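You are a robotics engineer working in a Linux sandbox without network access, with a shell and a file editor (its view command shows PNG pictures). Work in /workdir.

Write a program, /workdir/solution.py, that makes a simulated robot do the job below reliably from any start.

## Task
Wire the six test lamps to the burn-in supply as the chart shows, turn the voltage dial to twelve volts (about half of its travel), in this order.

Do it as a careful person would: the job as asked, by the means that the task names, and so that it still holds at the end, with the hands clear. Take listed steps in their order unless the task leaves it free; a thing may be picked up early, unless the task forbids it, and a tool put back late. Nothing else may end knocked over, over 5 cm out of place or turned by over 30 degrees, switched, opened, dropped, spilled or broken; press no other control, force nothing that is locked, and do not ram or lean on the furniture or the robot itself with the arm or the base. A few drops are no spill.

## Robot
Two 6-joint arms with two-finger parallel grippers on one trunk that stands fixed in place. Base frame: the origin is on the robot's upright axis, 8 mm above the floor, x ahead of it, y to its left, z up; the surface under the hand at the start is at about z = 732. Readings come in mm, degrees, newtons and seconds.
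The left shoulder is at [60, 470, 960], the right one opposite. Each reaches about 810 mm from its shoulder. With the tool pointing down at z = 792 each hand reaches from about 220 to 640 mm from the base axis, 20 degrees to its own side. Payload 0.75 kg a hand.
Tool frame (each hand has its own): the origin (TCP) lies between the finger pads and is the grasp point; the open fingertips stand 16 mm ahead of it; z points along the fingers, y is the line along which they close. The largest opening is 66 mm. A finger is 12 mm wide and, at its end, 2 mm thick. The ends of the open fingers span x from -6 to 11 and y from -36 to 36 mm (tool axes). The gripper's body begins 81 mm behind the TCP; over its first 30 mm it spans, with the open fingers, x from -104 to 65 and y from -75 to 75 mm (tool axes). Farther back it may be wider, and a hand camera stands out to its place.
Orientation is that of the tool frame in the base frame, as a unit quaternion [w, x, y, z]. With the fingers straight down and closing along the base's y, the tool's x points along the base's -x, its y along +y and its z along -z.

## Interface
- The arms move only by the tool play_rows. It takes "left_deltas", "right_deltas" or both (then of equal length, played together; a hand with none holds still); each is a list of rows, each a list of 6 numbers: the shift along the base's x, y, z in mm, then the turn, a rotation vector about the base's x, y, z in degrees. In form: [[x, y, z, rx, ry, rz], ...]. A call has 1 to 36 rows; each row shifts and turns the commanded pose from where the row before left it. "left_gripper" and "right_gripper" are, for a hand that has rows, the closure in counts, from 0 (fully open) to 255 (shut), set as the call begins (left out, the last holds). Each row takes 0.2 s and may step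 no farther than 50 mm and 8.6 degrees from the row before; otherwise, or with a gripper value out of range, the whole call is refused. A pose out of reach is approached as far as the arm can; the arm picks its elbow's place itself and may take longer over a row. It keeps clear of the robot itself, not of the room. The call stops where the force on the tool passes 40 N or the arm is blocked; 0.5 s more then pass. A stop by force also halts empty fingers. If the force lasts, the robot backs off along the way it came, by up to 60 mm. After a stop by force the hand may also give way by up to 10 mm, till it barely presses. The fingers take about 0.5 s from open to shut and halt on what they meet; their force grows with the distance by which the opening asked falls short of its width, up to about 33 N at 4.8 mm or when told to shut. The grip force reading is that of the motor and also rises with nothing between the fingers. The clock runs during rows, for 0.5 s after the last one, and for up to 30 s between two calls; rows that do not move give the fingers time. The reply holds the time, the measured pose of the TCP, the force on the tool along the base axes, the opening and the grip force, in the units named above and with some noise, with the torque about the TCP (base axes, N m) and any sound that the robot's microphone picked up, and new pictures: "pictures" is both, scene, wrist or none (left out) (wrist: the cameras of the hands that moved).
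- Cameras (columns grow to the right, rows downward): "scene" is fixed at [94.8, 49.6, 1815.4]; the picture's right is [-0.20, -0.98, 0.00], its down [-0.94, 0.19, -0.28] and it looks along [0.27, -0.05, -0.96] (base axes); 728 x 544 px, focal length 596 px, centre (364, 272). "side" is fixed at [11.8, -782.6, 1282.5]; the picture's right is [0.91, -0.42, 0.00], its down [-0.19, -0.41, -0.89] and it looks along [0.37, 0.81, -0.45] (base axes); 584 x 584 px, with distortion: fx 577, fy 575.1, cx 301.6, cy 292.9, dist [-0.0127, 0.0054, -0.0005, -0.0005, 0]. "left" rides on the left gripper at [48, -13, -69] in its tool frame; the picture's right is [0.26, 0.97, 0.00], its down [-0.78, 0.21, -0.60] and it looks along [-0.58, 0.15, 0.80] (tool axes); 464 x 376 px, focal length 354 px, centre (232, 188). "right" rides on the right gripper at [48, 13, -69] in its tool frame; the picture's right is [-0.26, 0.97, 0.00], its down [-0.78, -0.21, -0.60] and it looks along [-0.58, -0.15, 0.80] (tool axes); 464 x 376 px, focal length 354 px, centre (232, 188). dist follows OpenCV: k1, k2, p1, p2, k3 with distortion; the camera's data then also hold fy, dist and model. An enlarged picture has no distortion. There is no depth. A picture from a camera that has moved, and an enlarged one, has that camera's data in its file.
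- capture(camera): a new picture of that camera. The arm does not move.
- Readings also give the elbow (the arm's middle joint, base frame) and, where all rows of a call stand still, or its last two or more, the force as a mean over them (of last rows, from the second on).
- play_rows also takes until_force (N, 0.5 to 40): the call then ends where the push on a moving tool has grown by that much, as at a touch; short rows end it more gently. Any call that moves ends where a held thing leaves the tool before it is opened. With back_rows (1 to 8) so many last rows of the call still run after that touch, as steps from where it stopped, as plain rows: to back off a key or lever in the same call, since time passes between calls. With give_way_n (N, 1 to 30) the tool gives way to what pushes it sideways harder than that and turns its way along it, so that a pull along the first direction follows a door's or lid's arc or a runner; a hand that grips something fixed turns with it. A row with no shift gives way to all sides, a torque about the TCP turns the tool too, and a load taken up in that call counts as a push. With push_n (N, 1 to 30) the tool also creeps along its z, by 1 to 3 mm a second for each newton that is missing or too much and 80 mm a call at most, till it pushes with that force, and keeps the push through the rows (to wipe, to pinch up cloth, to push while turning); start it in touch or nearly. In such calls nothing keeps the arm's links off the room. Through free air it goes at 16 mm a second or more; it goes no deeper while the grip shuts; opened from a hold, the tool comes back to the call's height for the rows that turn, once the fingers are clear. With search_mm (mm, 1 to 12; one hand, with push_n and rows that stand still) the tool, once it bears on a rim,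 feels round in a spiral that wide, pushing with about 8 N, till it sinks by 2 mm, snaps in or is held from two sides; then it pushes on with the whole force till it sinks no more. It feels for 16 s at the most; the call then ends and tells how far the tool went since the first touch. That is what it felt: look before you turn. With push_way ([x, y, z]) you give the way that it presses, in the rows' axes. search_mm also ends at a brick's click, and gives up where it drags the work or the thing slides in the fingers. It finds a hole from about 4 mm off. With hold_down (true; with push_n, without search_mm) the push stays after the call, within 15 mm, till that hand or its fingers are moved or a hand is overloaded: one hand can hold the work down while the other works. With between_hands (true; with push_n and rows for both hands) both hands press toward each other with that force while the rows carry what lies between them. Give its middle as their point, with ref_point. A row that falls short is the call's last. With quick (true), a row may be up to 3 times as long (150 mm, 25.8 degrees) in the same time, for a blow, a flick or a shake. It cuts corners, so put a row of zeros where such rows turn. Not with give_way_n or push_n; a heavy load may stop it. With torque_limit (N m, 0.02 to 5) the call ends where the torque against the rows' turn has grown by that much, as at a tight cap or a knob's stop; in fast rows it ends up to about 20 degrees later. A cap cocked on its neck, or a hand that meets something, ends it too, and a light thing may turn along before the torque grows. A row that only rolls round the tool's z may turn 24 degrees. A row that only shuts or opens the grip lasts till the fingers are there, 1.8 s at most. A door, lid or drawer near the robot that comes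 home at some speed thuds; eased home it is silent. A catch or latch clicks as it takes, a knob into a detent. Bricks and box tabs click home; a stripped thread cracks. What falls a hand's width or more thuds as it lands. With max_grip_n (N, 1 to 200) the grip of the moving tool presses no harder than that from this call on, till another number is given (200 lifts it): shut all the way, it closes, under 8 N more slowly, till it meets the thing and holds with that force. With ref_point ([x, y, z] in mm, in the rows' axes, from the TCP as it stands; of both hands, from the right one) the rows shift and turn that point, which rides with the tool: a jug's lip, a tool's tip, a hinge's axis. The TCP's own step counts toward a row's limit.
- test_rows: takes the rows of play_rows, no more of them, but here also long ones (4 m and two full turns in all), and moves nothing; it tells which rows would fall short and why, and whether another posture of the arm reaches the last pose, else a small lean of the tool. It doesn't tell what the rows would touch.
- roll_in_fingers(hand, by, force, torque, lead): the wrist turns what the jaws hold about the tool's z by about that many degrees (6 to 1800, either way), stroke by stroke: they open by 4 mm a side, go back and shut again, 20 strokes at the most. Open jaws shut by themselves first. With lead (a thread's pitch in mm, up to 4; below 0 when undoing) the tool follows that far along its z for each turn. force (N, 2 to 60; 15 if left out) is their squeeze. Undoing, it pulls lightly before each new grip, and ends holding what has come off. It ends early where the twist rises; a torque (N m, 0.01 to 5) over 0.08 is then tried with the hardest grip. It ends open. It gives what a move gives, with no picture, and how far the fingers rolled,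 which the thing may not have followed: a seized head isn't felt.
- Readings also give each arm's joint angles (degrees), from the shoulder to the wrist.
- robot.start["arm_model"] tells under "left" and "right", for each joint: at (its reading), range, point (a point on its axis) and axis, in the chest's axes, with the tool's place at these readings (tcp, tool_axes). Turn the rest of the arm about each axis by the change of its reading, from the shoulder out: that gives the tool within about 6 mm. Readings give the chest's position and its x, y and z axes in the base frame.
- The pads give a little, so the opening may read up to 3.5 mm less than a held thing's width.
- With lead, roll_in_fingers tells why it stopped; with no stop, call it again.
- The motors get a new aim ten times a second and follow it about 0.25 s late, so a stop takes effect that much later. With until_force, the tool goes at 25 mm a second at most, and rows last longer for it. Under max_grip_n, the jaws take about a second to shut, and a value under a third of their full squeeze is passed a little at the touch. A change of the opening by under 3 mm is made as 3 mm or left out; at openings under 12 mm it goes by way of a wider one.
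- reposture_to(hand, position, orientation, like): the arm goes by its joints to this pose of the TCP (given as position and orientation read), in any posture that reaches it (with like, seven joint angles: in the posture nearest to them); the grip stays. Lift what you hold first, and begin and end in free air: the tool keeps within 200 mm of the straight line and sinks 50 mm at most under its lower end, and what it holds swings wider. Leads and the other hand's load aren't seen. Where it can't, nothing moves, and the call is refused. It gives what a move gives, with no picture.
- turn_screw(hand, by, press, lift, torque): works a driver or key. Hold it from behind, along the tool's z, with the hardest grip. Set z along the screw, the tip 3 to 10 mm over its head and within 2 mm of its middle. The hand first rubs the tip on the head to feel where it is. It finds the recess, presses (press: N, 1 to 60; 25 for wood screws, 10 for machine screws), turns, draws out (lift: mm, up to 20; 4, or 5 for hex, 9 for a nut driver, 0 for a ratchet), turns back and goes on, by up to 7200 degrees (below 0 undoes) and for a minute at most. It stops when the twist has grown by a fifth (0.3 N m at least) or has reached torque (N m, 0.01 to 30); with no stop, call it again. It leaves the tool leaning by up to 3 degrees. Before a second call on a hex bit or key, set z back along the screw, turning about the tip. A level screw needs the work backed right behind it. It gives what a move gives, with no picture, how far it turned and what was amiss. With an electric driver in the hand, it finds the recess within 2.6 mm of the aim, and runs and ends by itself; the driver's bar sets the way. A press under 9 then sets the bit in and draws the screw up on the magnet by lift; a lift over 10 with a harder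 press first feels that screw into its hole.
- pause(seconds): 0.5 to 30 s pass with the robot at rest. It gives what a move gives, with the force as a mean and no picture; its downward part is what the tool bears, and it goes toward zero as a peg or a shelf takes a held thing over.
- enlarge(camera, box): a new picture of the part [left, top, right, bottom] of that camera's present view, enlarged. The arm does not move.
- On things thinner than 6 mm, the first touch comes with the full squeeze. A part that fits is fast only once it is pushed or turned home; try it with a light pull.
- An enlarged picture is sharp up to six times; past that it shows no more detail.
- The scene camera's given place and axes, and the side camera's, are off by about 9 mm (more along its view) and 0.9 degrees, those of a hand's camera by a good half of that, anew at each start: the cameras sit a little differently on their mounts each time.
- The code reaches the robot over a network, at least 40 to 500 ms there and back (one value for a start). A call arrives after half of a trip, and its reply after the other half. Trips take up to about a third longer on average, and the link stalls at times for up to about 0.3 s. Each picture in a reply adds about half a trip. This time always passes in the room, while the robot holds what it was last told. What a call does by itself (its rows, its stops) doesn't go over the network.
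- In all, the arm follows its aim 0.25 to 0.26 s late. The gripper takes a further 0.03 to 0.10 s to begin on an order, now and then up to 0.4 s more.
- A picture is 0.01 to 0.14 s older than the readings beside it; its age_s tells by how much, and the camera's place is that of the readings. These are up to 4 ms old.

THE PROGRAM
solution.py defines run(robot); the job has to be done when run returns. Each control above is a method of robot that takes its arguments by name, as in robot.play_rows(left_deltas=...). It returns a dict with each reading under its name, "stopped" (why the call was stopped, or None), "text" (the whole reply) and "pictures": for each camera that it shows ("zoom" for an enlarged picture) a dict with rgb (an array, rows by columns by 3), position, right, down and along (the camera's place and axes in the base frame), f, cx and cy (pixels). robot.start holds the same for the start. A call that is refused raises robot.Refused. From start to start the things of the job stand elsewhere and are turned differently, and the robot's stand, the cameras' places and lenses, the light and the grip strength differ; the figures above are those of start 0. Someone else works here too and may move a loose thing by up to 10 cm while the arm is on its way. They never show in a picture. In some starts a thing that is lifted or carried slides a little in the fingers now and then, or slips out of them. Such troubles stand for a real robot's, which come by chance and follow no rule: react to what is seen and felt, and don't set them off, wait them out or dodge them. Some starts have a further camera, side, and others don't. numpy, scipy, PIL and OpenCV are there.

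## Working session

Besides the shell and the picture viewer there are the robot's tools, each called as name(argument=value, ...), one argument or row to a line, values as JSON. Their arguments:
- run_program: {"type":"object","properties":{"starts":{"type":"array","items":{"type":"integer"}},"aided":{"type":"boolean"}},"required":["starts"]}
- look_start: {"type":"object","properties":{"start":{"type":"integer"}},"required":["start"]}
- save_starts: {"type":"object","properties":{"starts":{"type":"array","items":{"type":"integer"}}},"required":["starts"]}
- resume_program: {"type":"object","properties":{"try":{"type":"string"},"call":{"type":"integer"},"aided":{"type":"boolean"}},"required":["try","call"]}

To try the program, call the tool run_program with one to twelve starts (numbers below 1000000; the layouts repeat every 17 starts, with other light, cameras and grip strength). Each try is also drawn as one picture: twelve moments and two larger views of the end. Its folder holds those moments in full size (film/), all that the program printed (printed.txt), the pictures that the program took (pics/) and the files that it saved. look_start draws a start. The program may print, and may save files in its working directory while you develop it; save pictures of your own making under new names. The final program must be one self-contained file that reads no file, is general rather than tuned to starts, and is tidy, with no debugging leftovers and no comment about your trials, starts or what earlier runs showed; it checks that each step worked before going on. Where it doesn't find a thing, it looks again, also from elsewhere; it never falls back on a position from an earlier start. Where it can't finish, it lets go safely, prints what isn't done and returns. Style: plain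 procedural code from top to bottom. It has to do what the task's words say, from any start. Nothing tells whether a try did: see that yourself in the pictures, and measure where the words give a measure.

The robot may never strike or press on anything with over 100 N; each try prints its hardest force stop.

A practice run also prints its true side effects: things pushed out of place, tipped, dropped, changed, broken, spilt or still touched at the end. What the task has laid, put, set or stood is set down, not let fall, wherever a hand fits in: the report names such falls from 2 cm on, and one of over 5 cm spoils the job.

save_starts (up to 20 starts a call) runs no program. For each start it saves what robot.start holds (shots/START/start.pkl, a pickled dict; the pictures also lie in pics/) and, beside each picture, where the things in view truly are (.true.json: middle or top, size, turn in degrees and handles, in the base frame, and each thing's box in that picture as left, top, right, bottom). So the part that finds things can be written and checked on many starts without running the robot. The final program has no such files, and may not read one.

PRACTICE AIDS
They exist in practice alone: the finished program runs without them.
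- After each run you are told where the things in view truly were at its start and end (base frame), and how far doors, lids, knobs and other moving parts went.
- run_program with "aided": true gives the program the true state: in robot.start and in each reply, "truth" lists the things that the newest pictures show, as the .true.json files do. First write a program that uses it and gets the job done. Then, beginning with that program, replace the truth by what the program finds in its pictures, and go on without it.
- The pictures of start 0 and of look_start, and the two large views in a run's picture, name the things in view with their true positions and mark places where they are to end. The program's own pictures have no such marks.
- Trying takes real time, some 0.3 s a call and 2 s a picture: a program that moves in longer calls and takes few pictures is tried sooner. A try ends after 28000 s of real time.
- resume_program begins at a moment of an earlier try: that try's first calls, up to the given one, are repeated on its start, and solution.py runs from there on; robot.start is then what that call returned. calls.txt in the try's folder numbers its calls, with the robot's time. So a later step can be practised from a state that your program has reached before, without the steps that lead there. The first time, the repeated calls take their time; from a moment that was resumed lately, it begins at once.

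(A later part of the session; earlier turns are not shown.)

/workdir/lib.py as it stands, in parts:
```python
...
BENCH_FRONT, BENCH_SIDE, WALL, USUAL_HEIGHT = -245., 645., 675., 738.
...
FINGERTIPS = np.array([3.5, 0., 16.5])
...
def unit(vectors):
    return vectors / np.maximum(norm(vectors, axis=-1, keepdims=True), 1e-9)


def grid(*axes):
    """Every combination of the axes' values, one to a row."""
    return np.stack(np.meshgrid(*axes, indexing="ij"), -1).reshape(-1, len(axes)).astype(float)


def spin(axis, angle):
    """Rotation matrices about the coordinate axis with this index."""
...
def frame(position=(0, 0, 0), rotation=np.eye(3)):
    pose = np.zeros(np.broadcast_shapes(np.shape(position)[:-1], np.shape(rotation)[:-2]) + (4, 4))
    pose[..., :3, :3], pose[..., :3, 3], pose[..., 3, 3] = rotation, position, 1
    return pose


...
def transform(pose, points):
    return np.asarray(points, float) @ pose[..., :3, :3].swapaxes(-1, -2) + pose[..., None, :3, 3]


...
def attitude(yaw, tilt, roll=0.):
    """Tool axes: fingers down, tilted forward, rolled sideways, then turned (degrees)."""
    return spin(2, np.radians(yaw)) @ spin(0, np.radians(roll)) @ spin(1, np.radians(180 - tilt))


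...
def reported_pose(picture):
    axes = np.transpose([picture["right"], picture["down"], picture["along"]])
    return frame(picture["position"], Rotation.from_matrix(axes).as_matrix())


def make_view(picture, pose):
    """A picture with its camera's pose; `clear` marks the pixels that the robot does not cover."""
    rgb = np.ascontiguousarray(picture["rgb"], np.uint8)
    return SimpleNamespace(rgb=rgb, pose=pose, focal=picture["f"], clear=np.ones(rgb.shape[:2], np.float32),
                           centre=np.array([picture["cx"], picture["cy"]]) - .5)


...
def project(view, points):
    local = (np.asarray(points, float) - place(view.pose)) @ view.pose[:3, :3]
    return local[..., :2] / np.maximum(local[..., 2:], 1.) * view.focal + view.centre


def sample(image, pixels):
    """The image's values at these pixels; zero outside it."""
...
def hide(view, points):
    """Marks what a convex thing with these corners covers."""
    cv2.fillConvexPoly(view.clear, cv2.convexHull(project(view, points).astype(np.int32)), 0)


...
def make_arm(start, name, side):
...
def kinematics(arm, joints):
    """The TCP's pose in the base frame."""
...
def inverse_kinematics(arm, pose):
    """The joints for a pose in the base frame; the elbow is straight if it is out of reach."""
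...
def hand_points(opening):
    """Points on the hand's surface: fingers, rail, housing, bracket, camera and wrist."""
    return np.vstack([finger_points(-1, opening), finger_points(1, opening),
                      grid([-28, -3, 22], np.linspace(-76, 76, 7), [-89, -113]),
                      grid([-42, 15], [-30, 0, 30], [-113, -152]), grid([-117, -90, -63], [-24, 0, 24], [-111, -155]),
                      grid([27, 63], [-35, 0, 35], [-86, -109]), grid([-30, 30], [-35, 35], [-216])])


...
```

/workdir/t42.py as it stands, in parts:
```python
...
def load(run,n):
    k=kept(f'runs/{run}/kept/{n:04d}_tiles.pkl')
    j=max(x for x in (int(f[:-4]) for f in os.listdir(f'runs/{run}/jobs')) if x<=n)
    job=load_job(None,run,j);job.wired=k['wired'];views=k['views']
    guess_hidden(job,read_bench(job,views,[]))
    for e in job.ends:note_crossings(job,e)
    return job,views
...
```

View /workdir/v/seq.png

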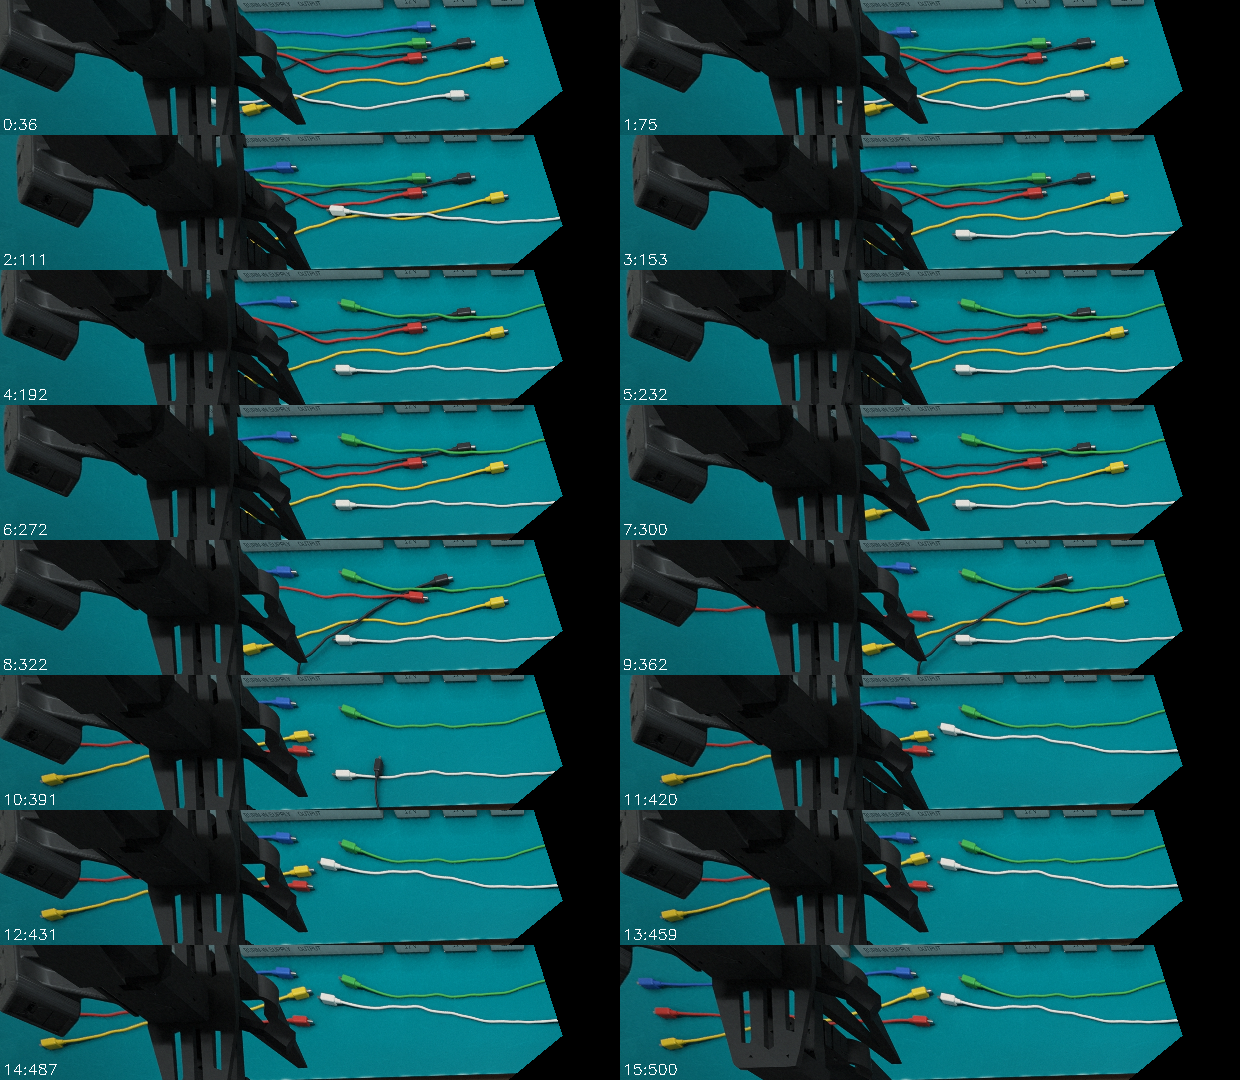

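```bash
cd /workdir && cat > t48.py <<'E'
import glob,json,numpy as np
seen={}
for d in sorted(glob.glob('runs/*_start*'))+sorted(glob.glob('shots/*')):
    n=int(d.split('start')[-1]) if 'start' in d else int(d.split('/')[-1])
    f=sorted(glob.glob(d+'/pics/*_scene.json'))
    if f and n not in seen:
        j=json.load(open(f[0]));seen[n]=j
for n in sorted(seen,key=lambda n:(n%17,n)):
    j=seen[n];print(n%17,n,np.round(j['position']),np.round(j['along'],2),round(j['f']))
E
python t48.py | awk '{printf "%s | ", $0; if (NR%2==0) print ""}'; ls runs/039_start152/pics | head -30 | tr '\n' ' '
```

```text
0 0 [  95.   50. 1815.] [ 0.27 -0.05 -0.96] 596 | 0 17 [ 389. -267. 1835.] [-0.02  0.2  -0.98] 622 | 
0 34 [ 456.  -21. 1860.] [-0.09  0.   -1.  ] 585 | 0 51 [ 292. -333. 1820.] [ 0.07  0.27 -0.96] 623 | 
0 68 [ 531.  279. 1789.] [-0.05 -0.28 -0.96] 590 | 0 85 [ 480.  166. 1849.] [-0.07 -0.15 -0.99] 646 | 
0 102 [ 424.  -56. 1863.] [-0.07  0.03 -1.  ] 537 | 0 119 [ 451.  -34. 1875.] [-0.07  0.03 -1.  ] 556 | 
0 136 [ 574.   66. 1833.] [-0.2  -0.08 -0.98] 666 | 0 153 [ 268. -240. 1838.] [ 0.09  0.19 -0.98] 640 | 
1 1 [ 380. -705. 1485.] [ 0.09  0.71 -0.7 ] 558 | 1 18 [ 222.   61. 1882.] [ 0.12 -0.01 -0.99] 563 | 
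1 35 [ 261.  -55. 1857.] [ 0.12  0.13 -0.98] 678 | 1 52 [ 344. -256. 1829.] [ 0.01  0.24 -0.97] 602 | 
1 69 [ 230.  -25. 1870.] [ 0.11  0.1  -0.99] 678 | 1 86 [ 335. -297. 1811.] [ 0.02  0.27 -0.96] 604 | 
1 103 [ 598.   51. 1850.] [-0.25 -0.01 -0.97] 604 | 1 120 [ 199.   96. 1869.] [ 0.14 -0.03 -0.99] 543 | 
1 137 [ 442.   -5. 1873.] [-0.09  0.07 -0.99] 542 | 2 2 [ 409. -166. 1843.] [-0.02  0.27 -0.96] 426 | 
2 19 [ 196. -203. 1831.] [ 0.08  0.23 -0.97] 581 | 2 36 [ 113. -318. 2123.] [ 0.16  0.29 -0.94] 747 | 
2 53 [ 257. -701. 1534.] [ 0.08  0.66 -0.74] 598 | 2 70 [ 144. -691. 1423.] [ 0.23  0.75 -0.62] 573 | 
2 87 [ 212.  -91. 1852.] [ 0.08  0.12 -0.99] 634 | 2 104 [ 406. -306. 1807.] [-0.01  0.32 -0.95] 508 | 
2 121 [ 257.  175. 1831.] [ 0.16 -0.01 -0.99] 495 | 2 138 [ 238. -238. 1802.] [ 0.09  0.28 -0.96] 609 | 
3 3 [ 272. -307. 1843.] [ 0.09  0.29 -0.95] 587 | 3 54 [ 451.  219. 1856.] [-0.1  -0.14 -0.98] 643 | 
3 71 [ 520.  163. 1866.] [-0.17 -0.08 -0.98] 634 | 3 88 [ 565. -106. 1871.] [-0.23  0.11 -0.97] 605 | 
3 105 [ 568.   98. 2226.] [-0.1  -0.05 -0.99] 747 | 3 122 [ 630.    6. 2210.] [-0.19 -0.04 -0.98] 747 | 
3 139 [-152.   80. 2146.] [ 0.36 -0.07 -0.93] 747 | 4 4 [ 571. -171. 1840.] [-0.24  0.19 -0.95] 589 | 
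4 38 [ 454. -749. 1463.] [-0.09  0.74 -0.67] 571 | 4 55 [ 6.10e+01 -1.00e+00  1.84e+03] [ 0.26  0.   -0.96] 605 | 
4 72 [ 573.  157. 1834.] [-0.16 -0.14 -0.98] 747 | 4 89 [  308. -1005.  1736.] [ 0.02  0.73 -0.68] 747 | 
4 106 [ 423. -239. 1843.] [-0.02  0.24 -0.97] 553 | 4 123 [ 617.  138. 2204.] [-0.18 -0.09 -0.98] 747 | 
4 140 [ 138.  -76. 1856.] [ 0.24  0.1  -0.97] 681 | 4 157 [ 473. -164. 1863.] [-0.08  0.15 -0.98] 573 | 
5 5 [ 244.  -65. 1838.] [ 0.14  0.14 -0.98] 709 | 5 39 [  31.  186. 1807.] [ 0.27 -0.13 -0.95] 561 | 
5 56 [ 560.  -64. 1833.] [-0.17  0.07 -0.98] 712 | 5 73 [ 457.   27. 1858.] [-0.07 -0.02 -1.  ] 747 | 
5 90 [ 442. -192. 1804.] [-0.09  0.27 -0.96] 630 | 5 107 [ 449.   92. 1858.] [-0.06 -0.04 -1.  ] 747 | 
5 124 [ 177. -230. 1787.] [ 0.19  0.27 -0.94] 678 | 5 141 [ 516. -106. 1802.] [-0.21  0.2  -0.96] 585 | 
5 158 [ 352.  101. 1850.] [-0.02 -0.01 -1.  ] 547 | 5 175 [ 545.  273. 1794.] [-0.23 -0.19 -0.96] 632 | 
5 192 [ 471. -120. 1812.] [-0.16  0.22 -0.96] 609 | 5 209 [ 572.  244. 1803.] [-0.12 -0.22 -0.97] 645 | 
5 226 [ 570.  172. 1799.] [-0.25 -0.13 -0.96] 702 | 6 6 [ 521.   24. 1852.] [-0.2   0.02 -0.98] 604 | 
6 57 [ 452.  170. 1877.] [-0.05 -0.05 -1.  ] 669 | 6 74 [-1.000e+00 -1.800e+01  1.808e+03] [ 0.33  0.05 -0.94] 696 | 
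6 91 [ 528. -220. 1816.] [-0.18  0.28 -0.95] 738 | 6 108 [ 528.  178. 1834.] [-0.17 -0.11 -0.98] 704 | 
6 125 [-183.   90. 2117.] [ 0.38 -0.04 -0.92] 747 | 6 142 [ 558.  -70. 1828.] [-0.24  0.12 -0.96] 616 | 
6 159 [3.970e+02 1.000e+00 1.863e+03] [-0.08  0.06 -1.  ] 634 | 7 7 [  17.  182. 1799.] [ 0.35 -0.14 -0.93] 594 | 
7 41 [ -96.  133. 2145.] [ 0.34 -0.06 -0.94] 747 | 7 58 [  22.   17. 1819.] [ 0.34  0.02 -0.94] 646 | 
7 75 [ 374. -157. 1861.] [-0.02  0.15 -0.99] 610 | 7 92 [ 569. -143. 2204.] [-0.21  0.12 -0.97] 747 | 
7 109 [ 208.  -41. 1872.] [ 0.18  0.06 -0.98] 675 | 7 126 [ 462.   23. 1868.] [-0.13  0.03 -0.99] 628 | 
7 143 [ 460. -218. 1839.] [-0.03  0.26 -0.97] 531 | 8 8 [ 297.  -28. 2202.] [-0.    0.08 -1.  ] 747 | 
8 42 [ 518.  188. 2196.] [-0.14 -0.08 -0.99] 747 | 8 59 [ 551.  211. 2180.] [-0.16 -0.09 -0.98] 747 | 
8 76 [ 557.  117. 1849.] [-0.22 -0.02 -0.98] 664 | 8 93 [ 142.  254. 1843.] [ 0.19 -0.12 -0.98] 553 | 
8 110 [ 209.  -54. 1852.] [ 0.13  0.17 -0.98] 700 | 8 127 [ -76.   51. 2155.] [ 0.29  0.03 -0.96] 747 | 
8 144 [ 470.  418. 1804.] [-0.02 -0.28 -0.96] 615 | 8 161 [ 547.  193. 2179.] [-0.16 -0.08 -0.98] 747 | 
8 178 [ 537.    6. 1838.] [-0.23  0.12 -0.96] 576 | 8 195 [ 524.    8. 1828.] [-0.22  0.12 -0.97] 574 | 
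8 212 [ 233. -244. 1801.] [ 0.1   0.31 -0.95] 658 | 9 9 [ 544.   88. 1835.] [-0.16 -0.02 -0.99] 539 | 
9 43 [ 160.  -40. 1860.] [ 0.18  0.01 -0.98] 640 | 9 60 [ 217.  271. 1826.] [ 0.2  -0.16 -0.97] 504 | 
9 77 [ 206.  306. 1794.] [ 0.18 -0.26 -0.95] 533 | 9 94 [ 146.   46. 1841.] [ 0.14 -0.05 -0.99] 567 | 
9 111 [ 418. -301. 1836.] [-0.01  0.33 -0.95] 460 | 9 128 [ 394. -201. 1863.] [-0.04  0.27 -0.96] 439 | 
9 145 [ 125.   49. 1850.] [ 0.17 -0.05 -0.98] 566 | 10 10 [ 483.   19. 1879.] [-0.06  0.1  -0.99] 689 | 
10 44 [ 453. -203. 1830.] [-0.06  0.23 -0.97] 648 | 10 61 [-105.  184. 2130.] [ 0.36 -0.06 -0.93] 747 | 
10 78 [ -29.  -22. 2168.] [ 0.31  0.06 -0.95] 747 | 10 95 [ 488.  -82. 1856.] [-0.07  0.2  -0.98] 560 | 
10 112 [ 486.  113. 1884.] [-0.12 -0.03 -0.99] 651 | 10 129 [ 265. -121. 1861.] [ 0.09  0.19 -0.98] 616 | 
10 146 [ 393. -143. 1862.] [-0.01  0.19 -0.98] 610 | 11 11 [ -16.   92. 1791.] [ 0.38 -0.08 -0.92] 613 | 
11 45 [ 564.  225. 1822.] [-0.12 -0.18 -0.98] 658 | 11 62 [ 480.   93. 1856.] [-0.09 -0.01 -1.  ] 572 | 
11 79 [ 159.   73. 2221.] [ 0.1  -0.05 -0.99] 747 | 11 96 [ 196.  129. 1864.] [ 0.16 -0.08 -0.98] 600 | 
11 113 [ 213.   92. 1874.] [ 0.13 -0.04 -0.99] 615 | 11 130 [ 559. -167. 1842.] [-0.17  0.23 -0.96] 651 | 
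12 12 [ 100. -310. 2127.] [ 0.2   0.26 -0.95] 747 | 12 46 [ 365.  124. 1852.] [ 0.01 -0.07 -1.  ] 637 | 
12 63 [  78. -332. 2101.] [ 0.22  0.27 -0.94] 747 | 12 80 [ 245. -153. 1824.] [ 0.13  0.19 -0.97] 697 | 
12 97 [ 262. -244. 1813.] [ 0.11  0.26 -0.96] 655 | 12 114 [ 174.  198. 1811.] [ 0.23 -0.12 -0.97] 544 | 
12 131 [ 473.  366. 1805.] [-0.13 -0.25 -0.96] 598 | 13 13 [ 328. -308. 1813.] [ 0.08  0.29 -0.95] 600 | 
13 47 [  -7.   69. 1828.] [ 0.34 -0.04 -0.94] 592 | 13 64 [ 297. -259. 1824.] [ 0.09  0.26 -0.96] 608 | 
13 81 [ 295. -170. 1857.] [ 0.1   0.2  -0.97] 608 | 13 98 [ 325. -123. 1870.] [ 0.07  0.16 -0.98] 596 | 
13 115 [ 298. -260. 1832.] [ 0.1   0.26 -0.96] 602 | 13 132 [ 307.  -94. 1870.] [ 0.1   0.15 -0.98] 636 | 
14 14 [ 428.   53. 1868.] [-0.03  0.04 -1.  ] 549 | 14 65 [ 162.  -46. 1829.] [ 0.17  0.2  -0.96] 649 | 
14 82 [ 593.  254. 1826.] [-0.19 -0.11 -0.98] 650 | 14 99 [ 460.  -27. 1851.] [-0.04  0.16 -0.99] 566 | 
14 116 [ 185. -106. 1824.] [ 0.13  0.23 -0.96] 626 | 14 133 [ -51.  292. 2132.] [ 0.31 -0.12 -0.95] 747 | 
14 150 [ 578.  250. 1829.] [-0.18 -0.09 -0.98] 632 | 14 167 [ 549. -113. 1829.] [-0.12  0.22 -0.97] 607 | 
14 184 [ 442.  -86. 1857.] [-0.02  0.23 -0.97] 494 | 15 15 [ 443.  -99. 1871.] [-0.13  0.1  -0.99] 585 | 
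15 66 [ 528. -318. 1808.] [-0.12  0.3  -0.94] 582 | 15 83 [-1.340e+02  1.000e+00  2.143e+03] [ 0.35 -0.04 -0.94] 747 | 
15 100 [ 434.  -28. 1879.] [-0.06 -0.01 -1.  ] 629 | 15 117 [  28.  -53. 2203.] [ 0.23  0.   -0.97] 747 | 
15 134 [ -28.  210. 2162.] [ 0.27 -0.16 -0.95] 747 | 16 16 [ 197. -206. 1802.] [ 0.19  0.24 -0.95] 713 | 
16 67 [ 243.  -87. 1836.] [ 0.17  0.16 -0.97] 747 | 16 84 [ 210. -256. 1800.] [ 0.16  0.27 -0.95] 690 | 
16 101 [ 242.   30. 1860.] [ 0.15  0.   -0.99] 618 | 16 118 [ 273.  310. 1811.] [ 0.17 -0.27 -0.95] 654 | 
16 135 [ 526. -358. 2152.] [-0.01  0.26 -0.97] 747 | 16 152 [-205. -439. 1420.] [ 0.61  0.5  -0.61] 728 | 
000_left.json 000_left.png 000_right.json 000_right.png 000_scene.json 000_scene.png 000_side.json 000_side.png 002_scene.json 002_scene.png 004_scene.json 004_scene.png 005_zoom.json 005_zoom.png 006_zoom.json 006_zoom.png 007_zoom.json 007_zoom.png 010_left.json 010_left.png 011_right.json 011_right.png 013_left.json 013_left.png 014_right.json 014_right.png 017_left.json 017_left.png 018_right.json 018_right.png 
```

View /workdir/runs/039_start152/pics/036_scene.png

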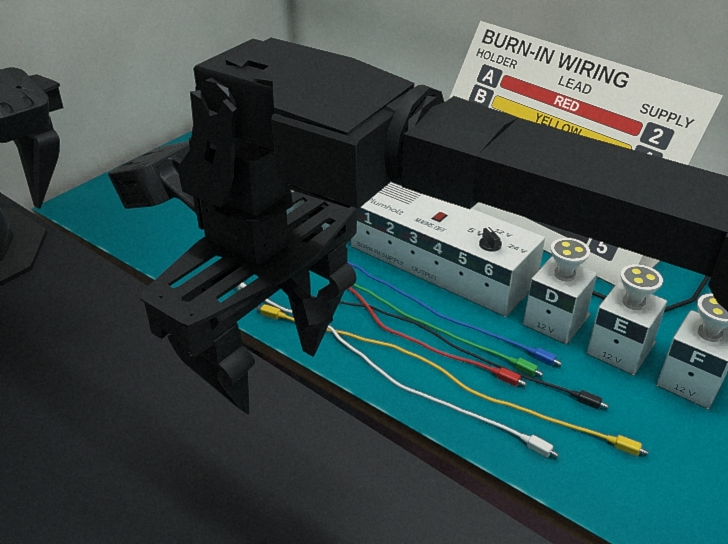

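save_starts(
  starts=[1000,1001,1002,1003,1004,1005,1006,1007,1008,1009,1010,1011,1012,1013,1014,1015,1016,1017,1018,1019],
)

```text
shots/1000: start.pkl, pics/000_scene.true.json, pics/000_right.true.json, pics/000_left.true.json, pics/000_side.true.json
shots/1001: start.pkl, pics/000_scene.true.json, pics/000_right.true.json, pics/000_left.true.json, pics/000_side.true.json
shots/1002: start.pkl, pics/000_scene.true.json, pics/000_right.true.json, pics/000_left.true.json, pics/000_side.true.json
shots/1003: start.pkl, pics/000_scene.true.json, pics/000_right.true.json, pics/000_left.true.json, pics/000_side.true.json
shots/1004: start.pkl, pics/000_scene.true.json, pics/000_right.true.json, pics/000_left.true.json, pics/000_side.true.json
shots/1005: start.pkl, pics/000_scene.true.json, pics/000_right.true.json, pics/000_left.true.json, pics/000_side.true.json
shots/1006: start.pkl, pics/000_scene.true.json, pics/000_right.true.json, pics/000_left.true.json, pics/000_side.true.json
shots/1007: start.pkl, pics/000_scene.true.json, pics/000_right.true.json, pics/000_left.true.json, pics/000_side.true.json
shots/1008: start.pkl, pics/000_scene.true.json, pics/000_right.true.json, pics/000_left.true.json, pics/000_side.true.json
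shots/1009: start.pkl, pics/000_scene.true.json, pics/000_right.true.json, pics/000_left.true.json, pics/000_side.true.json
shots/1010: start.pkl, pics/000_scene.true.json, pics/000_right.true.json, pics/000_left.true.json, pics/000_side.true.json
shots/1011: start.pkl, pics/000_scene.true.json, pics/000_right.true.json, pics/000_left.true.json, pics/000_side.true.json
shots/1012: start.pkl, pics/000_scene.true.json, pics/000_right.true.json, pics/000_left.true.json, pics/000_side.true.json
shots/1013: start.pkl, pics/000_scene.true.json, pics/000_right.true.json, pics/000_left.true.json, pics/000_side.true.json
shots/1014: start.pkl, pics/000_scene.true.json, pics/000_right.true.json, pics/000_left.true.json, pics/000_side.true.json
shots/1015: start.pkl, pics/000_scene.true.json, pics/000_right.true.json, pics/000_left.true.json, pics/000_side.true.json
shots/1016: start.pkl, pics/000_scene.true.json, pics/000_right.true.json, pics/000_left.true.json, pics/000_side.true.json
shots/1017: start.pkl, pics/000_scene.true.json, pics/000_right.true.json, pics/000_left.true.json, pics/000_side.true.json
shots/1018: start.pkl, pics/000_scene.true.json, pics/000_right.true.json, pics/000_left.true.json, pics/000_side.true.json
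shots/1019: start.pkl, pics/000_scene.true.json, pics/000_right.true.json, pics/000_left.true.json, pics/000_side.true.json
```

```bash
cd /workdir; rm -rf runs/039_start152/pics/[1-9][0-9][0-9][0-9]_*; df -h . | tail -1; python - <<'E'
import pickle,numpy as np
s=pickle.load(open('shots/1000/start.pkl','rb'))
print(s['arm_model']['right'])
E
```

```text
/dev/vda        252G   45G   37G  56% /
{'at': [60.92, 20.81, 0.0, 59.32, 0.03, 100.77, 60.81], 'range': [[-175.0, 175.0], [-104.0, 70.0], [0.0, 0.0], [2.0, 178.0], [-175.0, 175.0], [-105.0, 126.0], [-175.0, 175.0]], 'point': [[60.0, -470.0, -48.1], [60.0, -470.0, 0.0], [60.0, -470.0, 0.0], [138.9, -328.2, 259.3], [234.6, -156.0, 293.5], [282.5, -69.9, 310.6], [281.7, -71.3, 205.9]], 'axis': [[0.0, 0.0, 1.0], [-0.8739, 0.486, 0.0], [0.0, 0.0, 0.0], [-0.8739, 0.486, 0.0], [0.4788, 0.861, 0.1713], [-0.874, 0.486, 0.0005], [-0.0081, -0.0136, -0.9999]], 'slides': [False, False, False, False, False, False, False], 'tcp': [281.0, -72.6, 110.9], 'tool_axes': [[-1.0, -0.0012, 0.0073], [-0.0013, 0.9999, -0.0136], [-0.0073, -0.0136, -0.9999]]}
```

save_starts(
  starts=[1020,1021,1022,1023,1024,1025,1026,1027,1028,1029,1030,1031,1032,1033,1034,1035,1036,1037,1038,1039],
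)

```text
shots/1020: start.pkl, pics/000_scene.true.json, pics/000_right.true.json, pics/000_left.true.json, pics/000_side.true.json
shots/1021: start.pkl, pics/000_scene.true.json, pics/000_right.true.json, pics/000_left.true.json, pics/000_side.true.json
shots/1022: start.pkl, pics/000_scene.true.json, pics/000_right.true.json, pics/000_left.true.json, pics/000_side.true.json
shots/1023: start.pkl, pics/000_scene.true.json, pics/000_right.true.json, pics/000_left.true.json, pics/000_side.true.json
shots/1024: start.pkl, pics/000_scene.true.json, pics/000_right.true.json, pics/000_left.true.json, pics/000_side.true.json
shots/1025: start.pkl, pics/000_scene.true.json, pics/000_right.true.json, pics/000_left.true.json, pics/000_side.true.json
shots/1026: start.pkl, pics/000_scene.true.json, pics/000_right.true.json, pics/000_left.true.json, pics/000_side.true.json
shots/1027: start.pkl, pics/000_scene.true.json, pics/000_right.true.json, pics/000_left.true.json, pics/000_side.true.json
shots/1028: start.pkl, pics/000_scene.true.json, pics/000_right.true.json, pics/000_left.true.json, pics/000_side.true.json
shots/1029: start.pkl, pics/000_scene.true.json, pics/000_right.true.json, pics/000_left.true.json, pics/000_side.true.json
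shots/1030: start.pkl, pics/000_scene.true.json, pics/000_right.true.json, pics/000_left.true.json, pics/000_side.true.json
shots/1031: start.pkl, pics/000_scene.true.json, pics/000_right.true.json, pics/000_left.true.json, pics/000_side.true.json
shots/1032: start.pkl, pics/000_scene.true.json, pics/000_right.true.json, pics/000_left.true.json, pics/000_side.true.json
shots/1033: start.pkl, pics/000_scene.true.json, pics/000_right.true.json, pics/000_left.true.json, pics/000_side.true.json
shots/1034: start.pkl, pics/000_scene.true.json, pics/000_right.true.json, pics/000_left.true.json, pics/000_side.true.json
shots/1035: start.pkl, pics/000_scene.true.json, pics/000_right.true.json, pics/000_left.true.json, pics/000_side.true.json
shots/1036: start.pkl, pics/000_scene.true.json, pics/000_right.true.json, pics/000_left.true.json, pics/000_side.true.json
shots/1037: start.pkl, pics/000_scene.true.json, pics/000_right.true.json, pics/000_left.true.json, pics/000_side.true.json
shots/1038: start.pkl, pics/000_scene.true.json, pics/000_right.true.json, pics/000_left.true.json, pics/000_side.true.json
shots/1039: start.pkl, pics/000_scene.true.json, pics/000_right.true.json, pics/000_left.true.json, pics/000_side.true.json
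```

```bash
cd /workdir; cat > t48.py <<'E'
import glob,json,numpy as np
seen={}
for d in sorted(glob.glob('runs/*_start*'))+sorted(glob.glob('shots/*')):
    n=int(d.split('start')[-1]) if 'start' in d else int(d.split('/')[-1])
    f=sorted(glob.glob(d+'/pics/000_scene.json'))
    if f and n not in seen:
        j=json.load(open(f[0]));seen[n]=j
        g=glob.glob(d+'/pics/000_side.json');j['side']=json.load(open(g[0])) if g else None
def ae(j):
    a=j['along'];return round(np.degrees(np.arctan2(a[1],a[0]))),round(np.degrees(np.arcsin(-a[2])))
print(len(seen))
for n in sorted(seen):
    j=seen[n]
    if ae(j)[1]<64:print(n%17,n,np.round(j['position']).astype(int),ae(j),round(j['f']))
print(sorted(ae(j['side']) for j in seen.values() if j['side']))
E
python t48.py
```

```text
184
1 1 [ 380 -705 1485] (83, 44) 558
4 38 [ 454 -749 1463] (97, 42) 571
2 53 [ 257 -701 1534] (83, 48) 598
2 70 [ 144 -691 1423] (73, 38) 573
4 89 [  308 -1005  1736] (89, 43) 747
16 152 [-205 -439 1420] (39, 37) 728
15 1018 [   8 -781 1400] (68, 36) 551
0 1037 [ 290 -770 1456] (83, 42) 562
[(-37, 58), (-32, 21), (-31, 21), (-25, 79), (-16, 70), (-13, 76), (-12, 74), (6, 73), (21, 73), (38, 28), (42, 25), (43, 26), (43, 27), (43, 28), (43, 30), (45, 27), (46, 24), (46, 28), (49, 19), (52, 26), (56, 23), (59, 25), (59, 26), (60, 23), (62, 24), (62, 26), (62, 26), (64, 24), (64, 26), (64, 30), (65, 18), (65, 23), (65, 23), (65, 27), (65, 30), (66, 23), (66, 23), (67, 22), (67, 23), (67, 24), (67, 24), (68, 15), (68, 18), (68, 22), (69, 23), (69, 26), (69, 27), (70, 15), (70, 21), (70, 23), (70, 24), (70, 25), (70, 27), (70, 28), (70, 28), (70, 29), (71, 14), (71, 15), (71, 21), (71, 21), (71, 23), (71, 25), (71, 25), (71, 26), (71, 27), (71, 29), (72, 14), (72, 17), (72, 18), (72, 28), (72, 29),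 (72, 29), (72, 30), (73, 16), (73, 18), (73, 22), (73, 24), (73, 24), (73, 27), (73, 27), (73, 28), (74, 18), (74, 22), (74, 24), (74, 24), (74, 26), (74, 27), (74, 27), (74, 27), (75, 17), (75, 19), (75, 21), (75, 27), (75, 28), (75, 30), (76, 15), (76, 17), (76, 17), (76, 19), (76, 26), (77, 14), (77, 15), (77, 16), (77, 16), (77, 20), (77, 28), (78, 12), (78, 18), (78, 18), (78, 18), (78, 22), (78, 29), (79, 14), (79, 15), (79, 17), (79, 19), (80, 14), (80, 15), (80, 16), (80, 17), (80, 18), (80, 20), (80, 20), (80, 21), (80, 21), (80, 22), (80, 24), (80, 25), (80, 30), (80, 32), (81, 14), (81, 18), (81, 18), (81, 19), (81, 24), (81, 26), (81, 30), (82, 14), (82, 15), (82, 15), (82, 15), (82, 16), (82, 16), (82, 18), (82, 24), (82, 25), (82, 26), (82, 26), (82, 31), (83, 14), (83, 15), (83, 16), (83, 16), (83, 24), (83, 25), (83, 29), (83, 29), (83, 31), (84, 14), (84, 18), (84, 19), (84, 20), (85, 13), (85, 14), (85, 15), (85, 15), (85, 17), (85, 21), (85, 21), (85, 30), (86, 14), (86, 17), (86, 18), (86, 18), (86, 19), (86, 24), (86, 26), (86, 27), (86, 31), (87, 22), (87, 24), (88, 27), (89, 25), (90, 24)]
```

```bash
cd /workdir && python - <<'E'
import cv2,numpy as np,glob
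d='runs/039_start143/'
a=[cv2.resize(cv2.imread(d+f'pics/{n}_zoom.png'),(400,400)) for n in (753,764)]
print(sorted(glob.glob(d+'film/*')))
z=cv2.imread(d+'pics/767_zoom.png');print(z.shape)
s=cv2.imread(d+'pics/766_scene.png');a.append(cv2.resize(s[290:370,380:460],(400,400),interpolation=cv2.INTER_CUBIC))
cv2.imwrite('v/dial143.png',np.hstack(a))
E
grep -il dial shots/*/pics/*.true.json | head
```

```text
['runs/039_start143/film/00_0s.png', 'runs/039_start143/film/01_43s.png', 'runs/039_start143/film/02_133s.png', 'runs/039_start143/film/03_217s.png', 'runs/039_start143/film/04_436s.png', 'runs/039_start143/film/05_658s.png', 'runs/039_start143/film/06_837s.png', 'runs/039_start143/film/07_978s.png', 'runs/039_start143/film/08_1239s.png', 'runs/039_start143/film/09_1454s.png', 'runs/039_start143/film/10_1660s.png', 'runs/039_start143/film/11_1669s.png']
(544, 728, 3)
```

View /workdir/v/dial143.png

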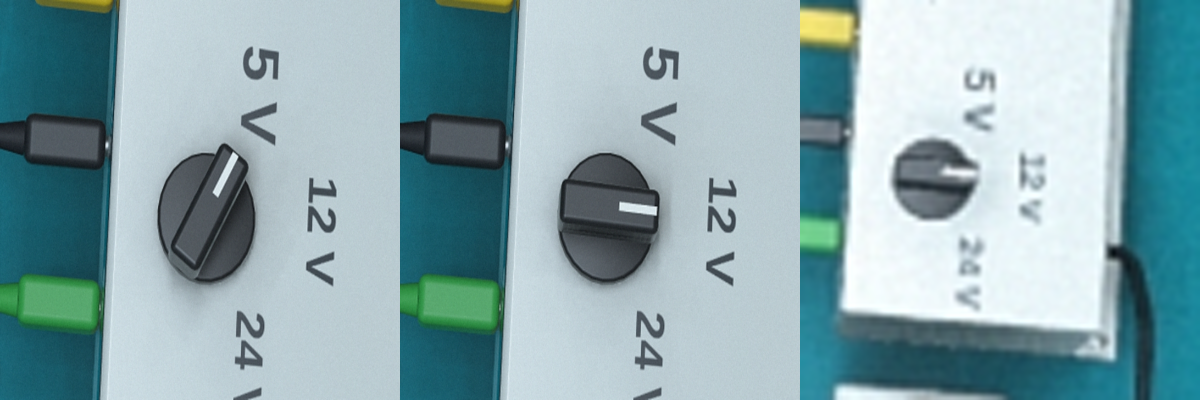

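```bash
cd /workdir && cat ed.py; cat src/e_zchart.py | sed -n '38,90p'; grep -n "park(\|scene_view(\|\"scene\"" src/*.py | cut -c1-170; cat hooks.py | head -80; cat empty.py
```

```text
def sub(f,a,b):
    f='/workdir/src/'+f if '/' not in f else f
    s=open(f).read(); assert s.count(a)==1,(f,s.count(a),a); open(f,'w').write(s.replace(a,b))
def setdef(f,name,text):
    """replace the top-level function `name` by text"""
    import re
    f='/workdir/src/'+f; s=open(f).read()
    m=re.search(r'^def '+name+r'\(.*?(?=^\n\n\S|\Z|^\n\Z)',s,re.S|re.M); assert m,name
    open(f,'w').write(s[:m.start()]+(text.strip('\n')+'\n' if text else '')+s[m.end()+(0 if text else 2):])
        trials = trials[best] + step * grid(*[range(-4, 5)] * 4) * [1, 1, 1, .4]
    return poses[best]


def glyph_scores(patch, glyphs):
    """How well each of these characters matches the light one in a patch of two pixels to the mm."""
    dots = np.array([list(word) for word in TYPEFACE.split()]).reshape(9, 12, 8) == "o"
    templates = [np.kron(np.pad(dots[:, (HOLDERS + OUTPUTS).index(glyph)], 1), np.ones((5, 5))) for glyph in glyphs]
    return [cv2.matchTemplate(blurred(patch, 1), blurred(template, 2), cv2.TM_CCOEFF_NORMED).max()
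            for template in templates]


def chart_scores(view):
    """For the three columns of the chart, how well each row matches each holder, colour and socket."""
    pose = chart_pose(view)

    def printed(image, ys, zs):
        points = grid(zs, ys, [0])[:, ::-1].reshape(len(zs), len(ys), 3)[::-1, ::-1]
        return sample(image, project(view, transform(pose, points)))

    scores = []
    for z in CHART_ROWS:
        left, right = (printed(view.rgb[..., 1], y + np.arange(-20, 20, .5), z + np.arange(-19, 19, .5))
                       for y in (CHART_COLUMN, -CHART_COLUMN))
        bar, paper = printed(view.rgb, np.r_[-120:-50, 50:120], [z - 17.7, z]).astype(float)
        misses = norm(bar / (paper + 1) - np.array([INKS[colour] for colour in COLOURS])[:, None], axis=2)
        misses += printed(view.clear, np.r_[-120:-50, 50:120], [z - 17.7, z]).min(0) < 1
        scores.append([glyph_scores(left, HOLDERS), 1 - np.percentile(misses, 35, 1), glyph_scores(right, OUTPUTS)])
    note('chart', pp(pose)[:4])  #DEV
    return np.swapaxes(scores, 0, 1)


def read_chart(job):
    """Reads which holder and which socket each lead belongs to, from as many sides as it takes."""
    scores = np.zeros((3, 6, 6))
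    for lookout in ((-110, 150, 330, -30, 15), (-110, 150, 330, -10, 15), (-60, 170, 300, -45, 15),
                    (-60, 230, 330, -30, 10)):
        scores = np.max([scores, *map(chart_scores, hand_views(job, *lookout))], 0)
        choices = np.array([linear_sum_assignment(-column)[1] for column in scores])
        sure = (scores.argmax(2) == choices) & (scores.max(2) > .82)
        if sure.sum(1).min() >= 5:
            job.chart = {COLOURS[colour]: HOLDERS[holder] + OUTPUTS[output] for holder, colour, output in choices.T}
            note('read', job.chart, sure.sum(1))  #DEV
            return True
    return False
src/e_start.py:18:def park(job, arms):
src/e_start.py:32:def scene_view(job):
src/e_start.py:33:    park(job, job.arms)
src/e_start.py:34:    picture = job.robot.capture(camera="scene")["pictures"]["scene"]
src/e_start.py:49:    view = scene_view(job)
src/e_start.py:50:    parts = [enlarge(job, "scene", view, grid([-20, 120], [y - 165, y + 165], [0, 90])) for y in (290, 0, -290)]
src/e_start.py:130:    if guess_bench(job, [scene_view(job)]) and fit_scene(job) and calibrate_arms(job):
src/g_skill.py:150:    whole = scene_view(job)
src/g_skill.py:152:    views = [enlarge(job, "scene", whole, grid([-275, 10], [y - 235, y + 235], [0]))
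src/g_skill.py:161:        park(job, job.arms)
src/g_skill.py:284:                park(job, [watcher])
src/g_skill.py:518:    park(job, [helper])
src/h_dial.py:30:    angle = pointer_angle(enlarge(job, "scene", scene_view(job), DIAL + grid([-45, 45], [-45, 45], [0])))
src/h_dial.py:35:            park(job, [arm])
src/z_run.py:19:    park(job, job.arms)
"""dev hooks"""
import numpy as np, pickle, os, time, cv2, sys
np.set_printoptions(precision=1,suppress=True,linewidth=250)
D6=np.array([1,1,1,57.3,57.3,57.3])
_S=dict(n=0,k=0,t=0)
def note(*a):
    s=' '.join(('%.2f'%x if isinstance(x,(float,np.floating)) else ' '.join(str(x).replace('array','').split())) for x in a)
    if os.getcwd()=='/workdir':print(s);return
    with open('notes.txt','a') as f:f.write(f"[{_S['n']}] {s}\n")
class Counted:
    def __init__(s,r,n=0):s.r=r;s.start=r.start;s.Refused=r.Refused;_S['n']=n
    def __getattr__(s,name):
        def call(**k):
            try:r=getattr(s.r,name)(**k)
            except s.Refused as e:note('REFUSED',name,e);raise
            _S['n']+=1
            if 'left_position' in r:pickle.dump(dict(n=_S['n'],name=name,args=k,reply={a:b for a,b in r.items() if a!='pictures'}),open('log.pkl','ab'))
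            extra=[l for l in r['text'].splitlines() if not l.startswith(('left_','right_','time_s','chest','left joints allow','right joints allow'))]
            if name=='play_rows' and extra and extra!=['ok']:
                with open('texts.txt','a') as f:f.write(f"[{_S['n']}] {extra}\n")
            if r.get('stopped'):note('STOPPED',r['stopped'])
            return r
        return call
def save_job(job):
    os.makedirs('jobs',exist_ok=True)
    pickle.dump({k:v for k,v in vars(job).items() if k not in('robot','reply')},open(f"jobs/{_S['n']}.pkl",'wb'))
def load_job(robot,run,n):
    from types import SimpleNamespace
    return SimpleNamespace(robot=Counted(robot,n) if robot else None,reply=robot.start if robot else None,**{'entered':set(),**pickle.load(open(f'/workdir/runs/{run}/jobs/{n}.pkl','rb'))})
def keep(tag,**k):
    os.makedirs('kept',exist_ok=True);_S['k']+=1
    import gzip
    pickle.dump(k,gzip.open(f"kept/{_S['n']:04d}_{tag}.pkl",'wb',1))
def kept(f):
    import gzip
    return pickle.load(gzip.open(f))
def overlay(view,pose,guess=None):
    import lib
    im=view.rgb.copy()
    for P,c in((guess,(0,255,255)),(pose,(255,0,255))):
        if P is None:continue
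        pts,_=lib.plug_outline(lib.place(np.linalg.inv(P)@view.pose))
        for u in lib.project(view,lib.transform(P,np.r_[pts,[[24,0,0]]])):cv2.circle(im,tuple(int(np.clip(a,-1e4,1e4)+.5) for a in u),1 if P is pose else 0,c,-1)
    return im
def draw(tag,view,pose,guess=None):
    os.makedirs('drawn',exist_ok=True);cv2.imwrite(f"drawn/{_S['n']:04d}_{tag}.png",overlay(view,pose,guess)[...,::-1])
def pp(P):
    from scipy.spatial.transform import Rotation
    return np.r_[P[:3,3],Rotation.from_matrix(P[:3,:3]).as_euler('ZYX',degrees=True)]
def tilt_of(g):return np.degrees(np.arctan2(g[0,2],-g[2,2]))
def mosaic(views,job,name=None):
    import lib
    G=lib.grid(np.arange(10,-270,-1.),np.arange(640,-640,-1.),[8]).reshape(280,-1,3);im=np.zeros(G.shape,np.uint8)
    for t in views[::-1]:
        u=lib.project(t,G);m=lib.sample(np.ones_like(t.clear),u)>.99;im[m]=lib.sample(t.rgb,u)[m]
    for e in job.ends:
        for p in [e.plug]:
            q=lib.transform(p,[[-16,9,0],[16,9,0],[26,0,0],[16,-9,0],[-16,-9,0]]);cv2.polylines(im,[np.c_[640-q[:,1],10-q[:,0]].round().astype(np.int32)],False,(255,0,255),1)
    os.makedirs('drawn',exist_ok=True);cv2.imwrite(name or f"drawn/{_S['n']:04d}_plan.png",im[...,::-1])
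PEEK=[]
def peek(job):
    for c in PEEK:
        if c in job.robot.start['pictures']:job.robot.capture(camera=c)
```

```bash
cd /workdir && cat > t49.py <<'E'
import glob,json,pickle,cv2,numpy as np
from lib import *
def arm_parts(arm, joints):
    upper = frame(arm.shoulder, spin(2, joints[0]) @ spin(1, joints[1]))
    fore = upper @ frame(arm.links[0] * Z, spin(1, joints[2]))
    return [transform(upper, np.vstack([grid([-40, 40], [-55, 55], [0]), grid([-90, 0], [-55, 55], [arm.links[0] + 30])])),
            transform(fore, grid([-35, 35], [-50, 50], [-30, arm.links[1] + 30])),
            transform(kinematics(arm, joints) @ frame(FINGERTIPS), hand_points(66))]
ims=[]
def show(pic,arms,js):
    v=make_view(pic,reported_pose(pic));im=v.rgb.copy()
    for a,j in zip(arms,js):
        for p in arm_parts(a,j):cv2.polylines(im,[cv2.convexHull(project(v,p).astype(np.int32))],True,(255,0,255),1)
    ims.append(cv2.resize(im,(600,448),interpolation=cv2.INTER_AREA))
for n in (1018,1037,0):
    s=pickle.load(open(f'shots/{n}/start.pkl','rb'));arms=[make_arm(s,'left',1),make_arm(s,'right',-1)]
    show(s['pictures']['scene'],arms,[a.joints for a in arms])
f='runs/039_start152/pics/036_scene.';j=json.load(open(f+'json'));j['rgb']=cv2.imread(f+'png')[...,::-1]
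fold=lambda arm:inverse_kinematics(arm, frame((30, arm.side * 170, 1060), attitude(-90 * arm.side, 0)))
show(j,arms,[fold(a) for a in arms]);print([np.degrees(fold(a)).round() for a in arms],arms[0].links)
cv2.imwrite('v/arms.png',np.vstack([np.hstack(ims[:2]),np.hstack(ims[2:])])[...,::-1])
bench = grid(range(240, 601, 20), range(-540, 601, 20), [USUAL_HEIGHT])
for el,dist in((36,1100),(48,1100),(60,1100),(42,1450)):
  for az in range(-45,106,15):
    a=np.array([np.cos(np.radians(az))*np.cos(np.radians(el)),np.sin(np.radians(az))*np.cos(np.radians(el)),-np.sin(np.radians(el))])
    r=unit(np.cross(a,Z));pic=dict(rgb=np.zeros((544,728,3)),position=np.array([400,50,738])-dist*a,along=a,right=r,down=np.cross(a,r),f=300,cx=364,cy=272)
    out=[]
    for arm in arms:
        row=[]
        for sw in (-25,0,70,96,125):
            v=make_view(pic,reported_pose(pic))
            for p in arm_parts(arm,fold(arm)+np.radians(arm.side*sw)*np.eye(6)[0]):hide(v,p)
            row.append(round(100*sample(1-v.clear,project(v,bench)).mean()))
        out.append(row)
    if out[0][1]+out[1][1]:print(el,dist,az,*out)
E
python t49.py
```

```text
[array([-96.,   0.,  91.,   0.,  89.,  -6.]), array([96.,  0., 91., -0., 89.,  6.])] [305.9 300.  199.8]
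36 1100 -45 [26, 43, 36, 40, 32] [0, 0, 0, 0, 0]
36 1100 -30 [60, 33, 21, 20, 22] [0, 0, 0, 0, 0]
36 1100 -15 [46, 14, 9, 8, 9] [0, 0, 0, 0, 0]
36 1100 0 [28, 5, 0, 0, 0] [13, 5, 0, 0, 0]
36 1100 15 [3, 5, 0, 0, 0] [36, 7, 0, 1, 0]
36 1100 30 [0, 0, 0, 0, 0] [65, 24, 12, 10, 13]
36 1100 45 [0, 0, 0, 0, 0] [50, 51, 29, 33, 31]
36 1100 60 [0, 0, 0, 0, 0] [66, 69, 56, 52, 53]
48 1100 -45 [58, 88, 32, 32, 41] [0, 0, 0, 0, 0]
48 1100 -30 [69, 78, 18, 17, 24] [0, 1, 0, 0, 0]
48 1100 -15 [48, 49, 4, 4, 5] [0, 12, 0, 0, 0]
48 1100 0 [21, 35, 1, 1, 1] [5, 29, 0, 0, 0]
48 1100 15 [2, 26, 0, 0, 0] [27, 39, 0, 0, 0]
48 1100 30 [0, 7, 0, 0, 0] [45, 62, 3, 3, 6]
48 1100 45 [0, 0, 0, 0, 0] [39, 86, 24, 22, 25]
48 1100 60 [0, 0, 0, 0, 0] [8, 8, 35, 33, 31]
60 1100 -45 [2, 2, 26, 19, 7] [0, 0, 0, 0, 0]
60 1100 -30 [3, 18, 20, 8, 2] [0, 0, 0, 0, 0]
60 1100 -15 [2, 23, 6, 0, 0] [0, 3, 0, 0, 0]
60 1100 0 [0, 18, 3, 0, 0] [0, 11, 1, 0, 0]
60 1100 15 [0, 9, 2, 0, 0] [0, 15, 3, 0, 0]
60 1100 30 [0, 1, 1, 0, 0] [0, 11, 8, 0, 0]
42 1450 -45 [65, 67, 28, 32, 30] [0, 0, 0, 0, 0]
42 1450 -30 [62, 44, 20, 19, 21] [0, 2, 0, 0, 0]
42 1450 -15 [45, 29, 14, 13, 15] [4, 13, 0, 0, 0]
42 1450 0 [32, 18, 3, 3, 3] [23, 16, 0, 0, 0]
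42 1450 15 [13, 18, 0, 0, 0] [36, 21, 4, 4, 6]
42 1450 30 [1, 10, 0, 0, 0] [57, 43, 17, 17, 20]
42 1450 45 [0, 1, 0, 0, 0] [68, 72, 24, 28, 29]
42 1450 60 [0, 0, 0, 0, 0] [31, 42, 35, 35, 43]
```

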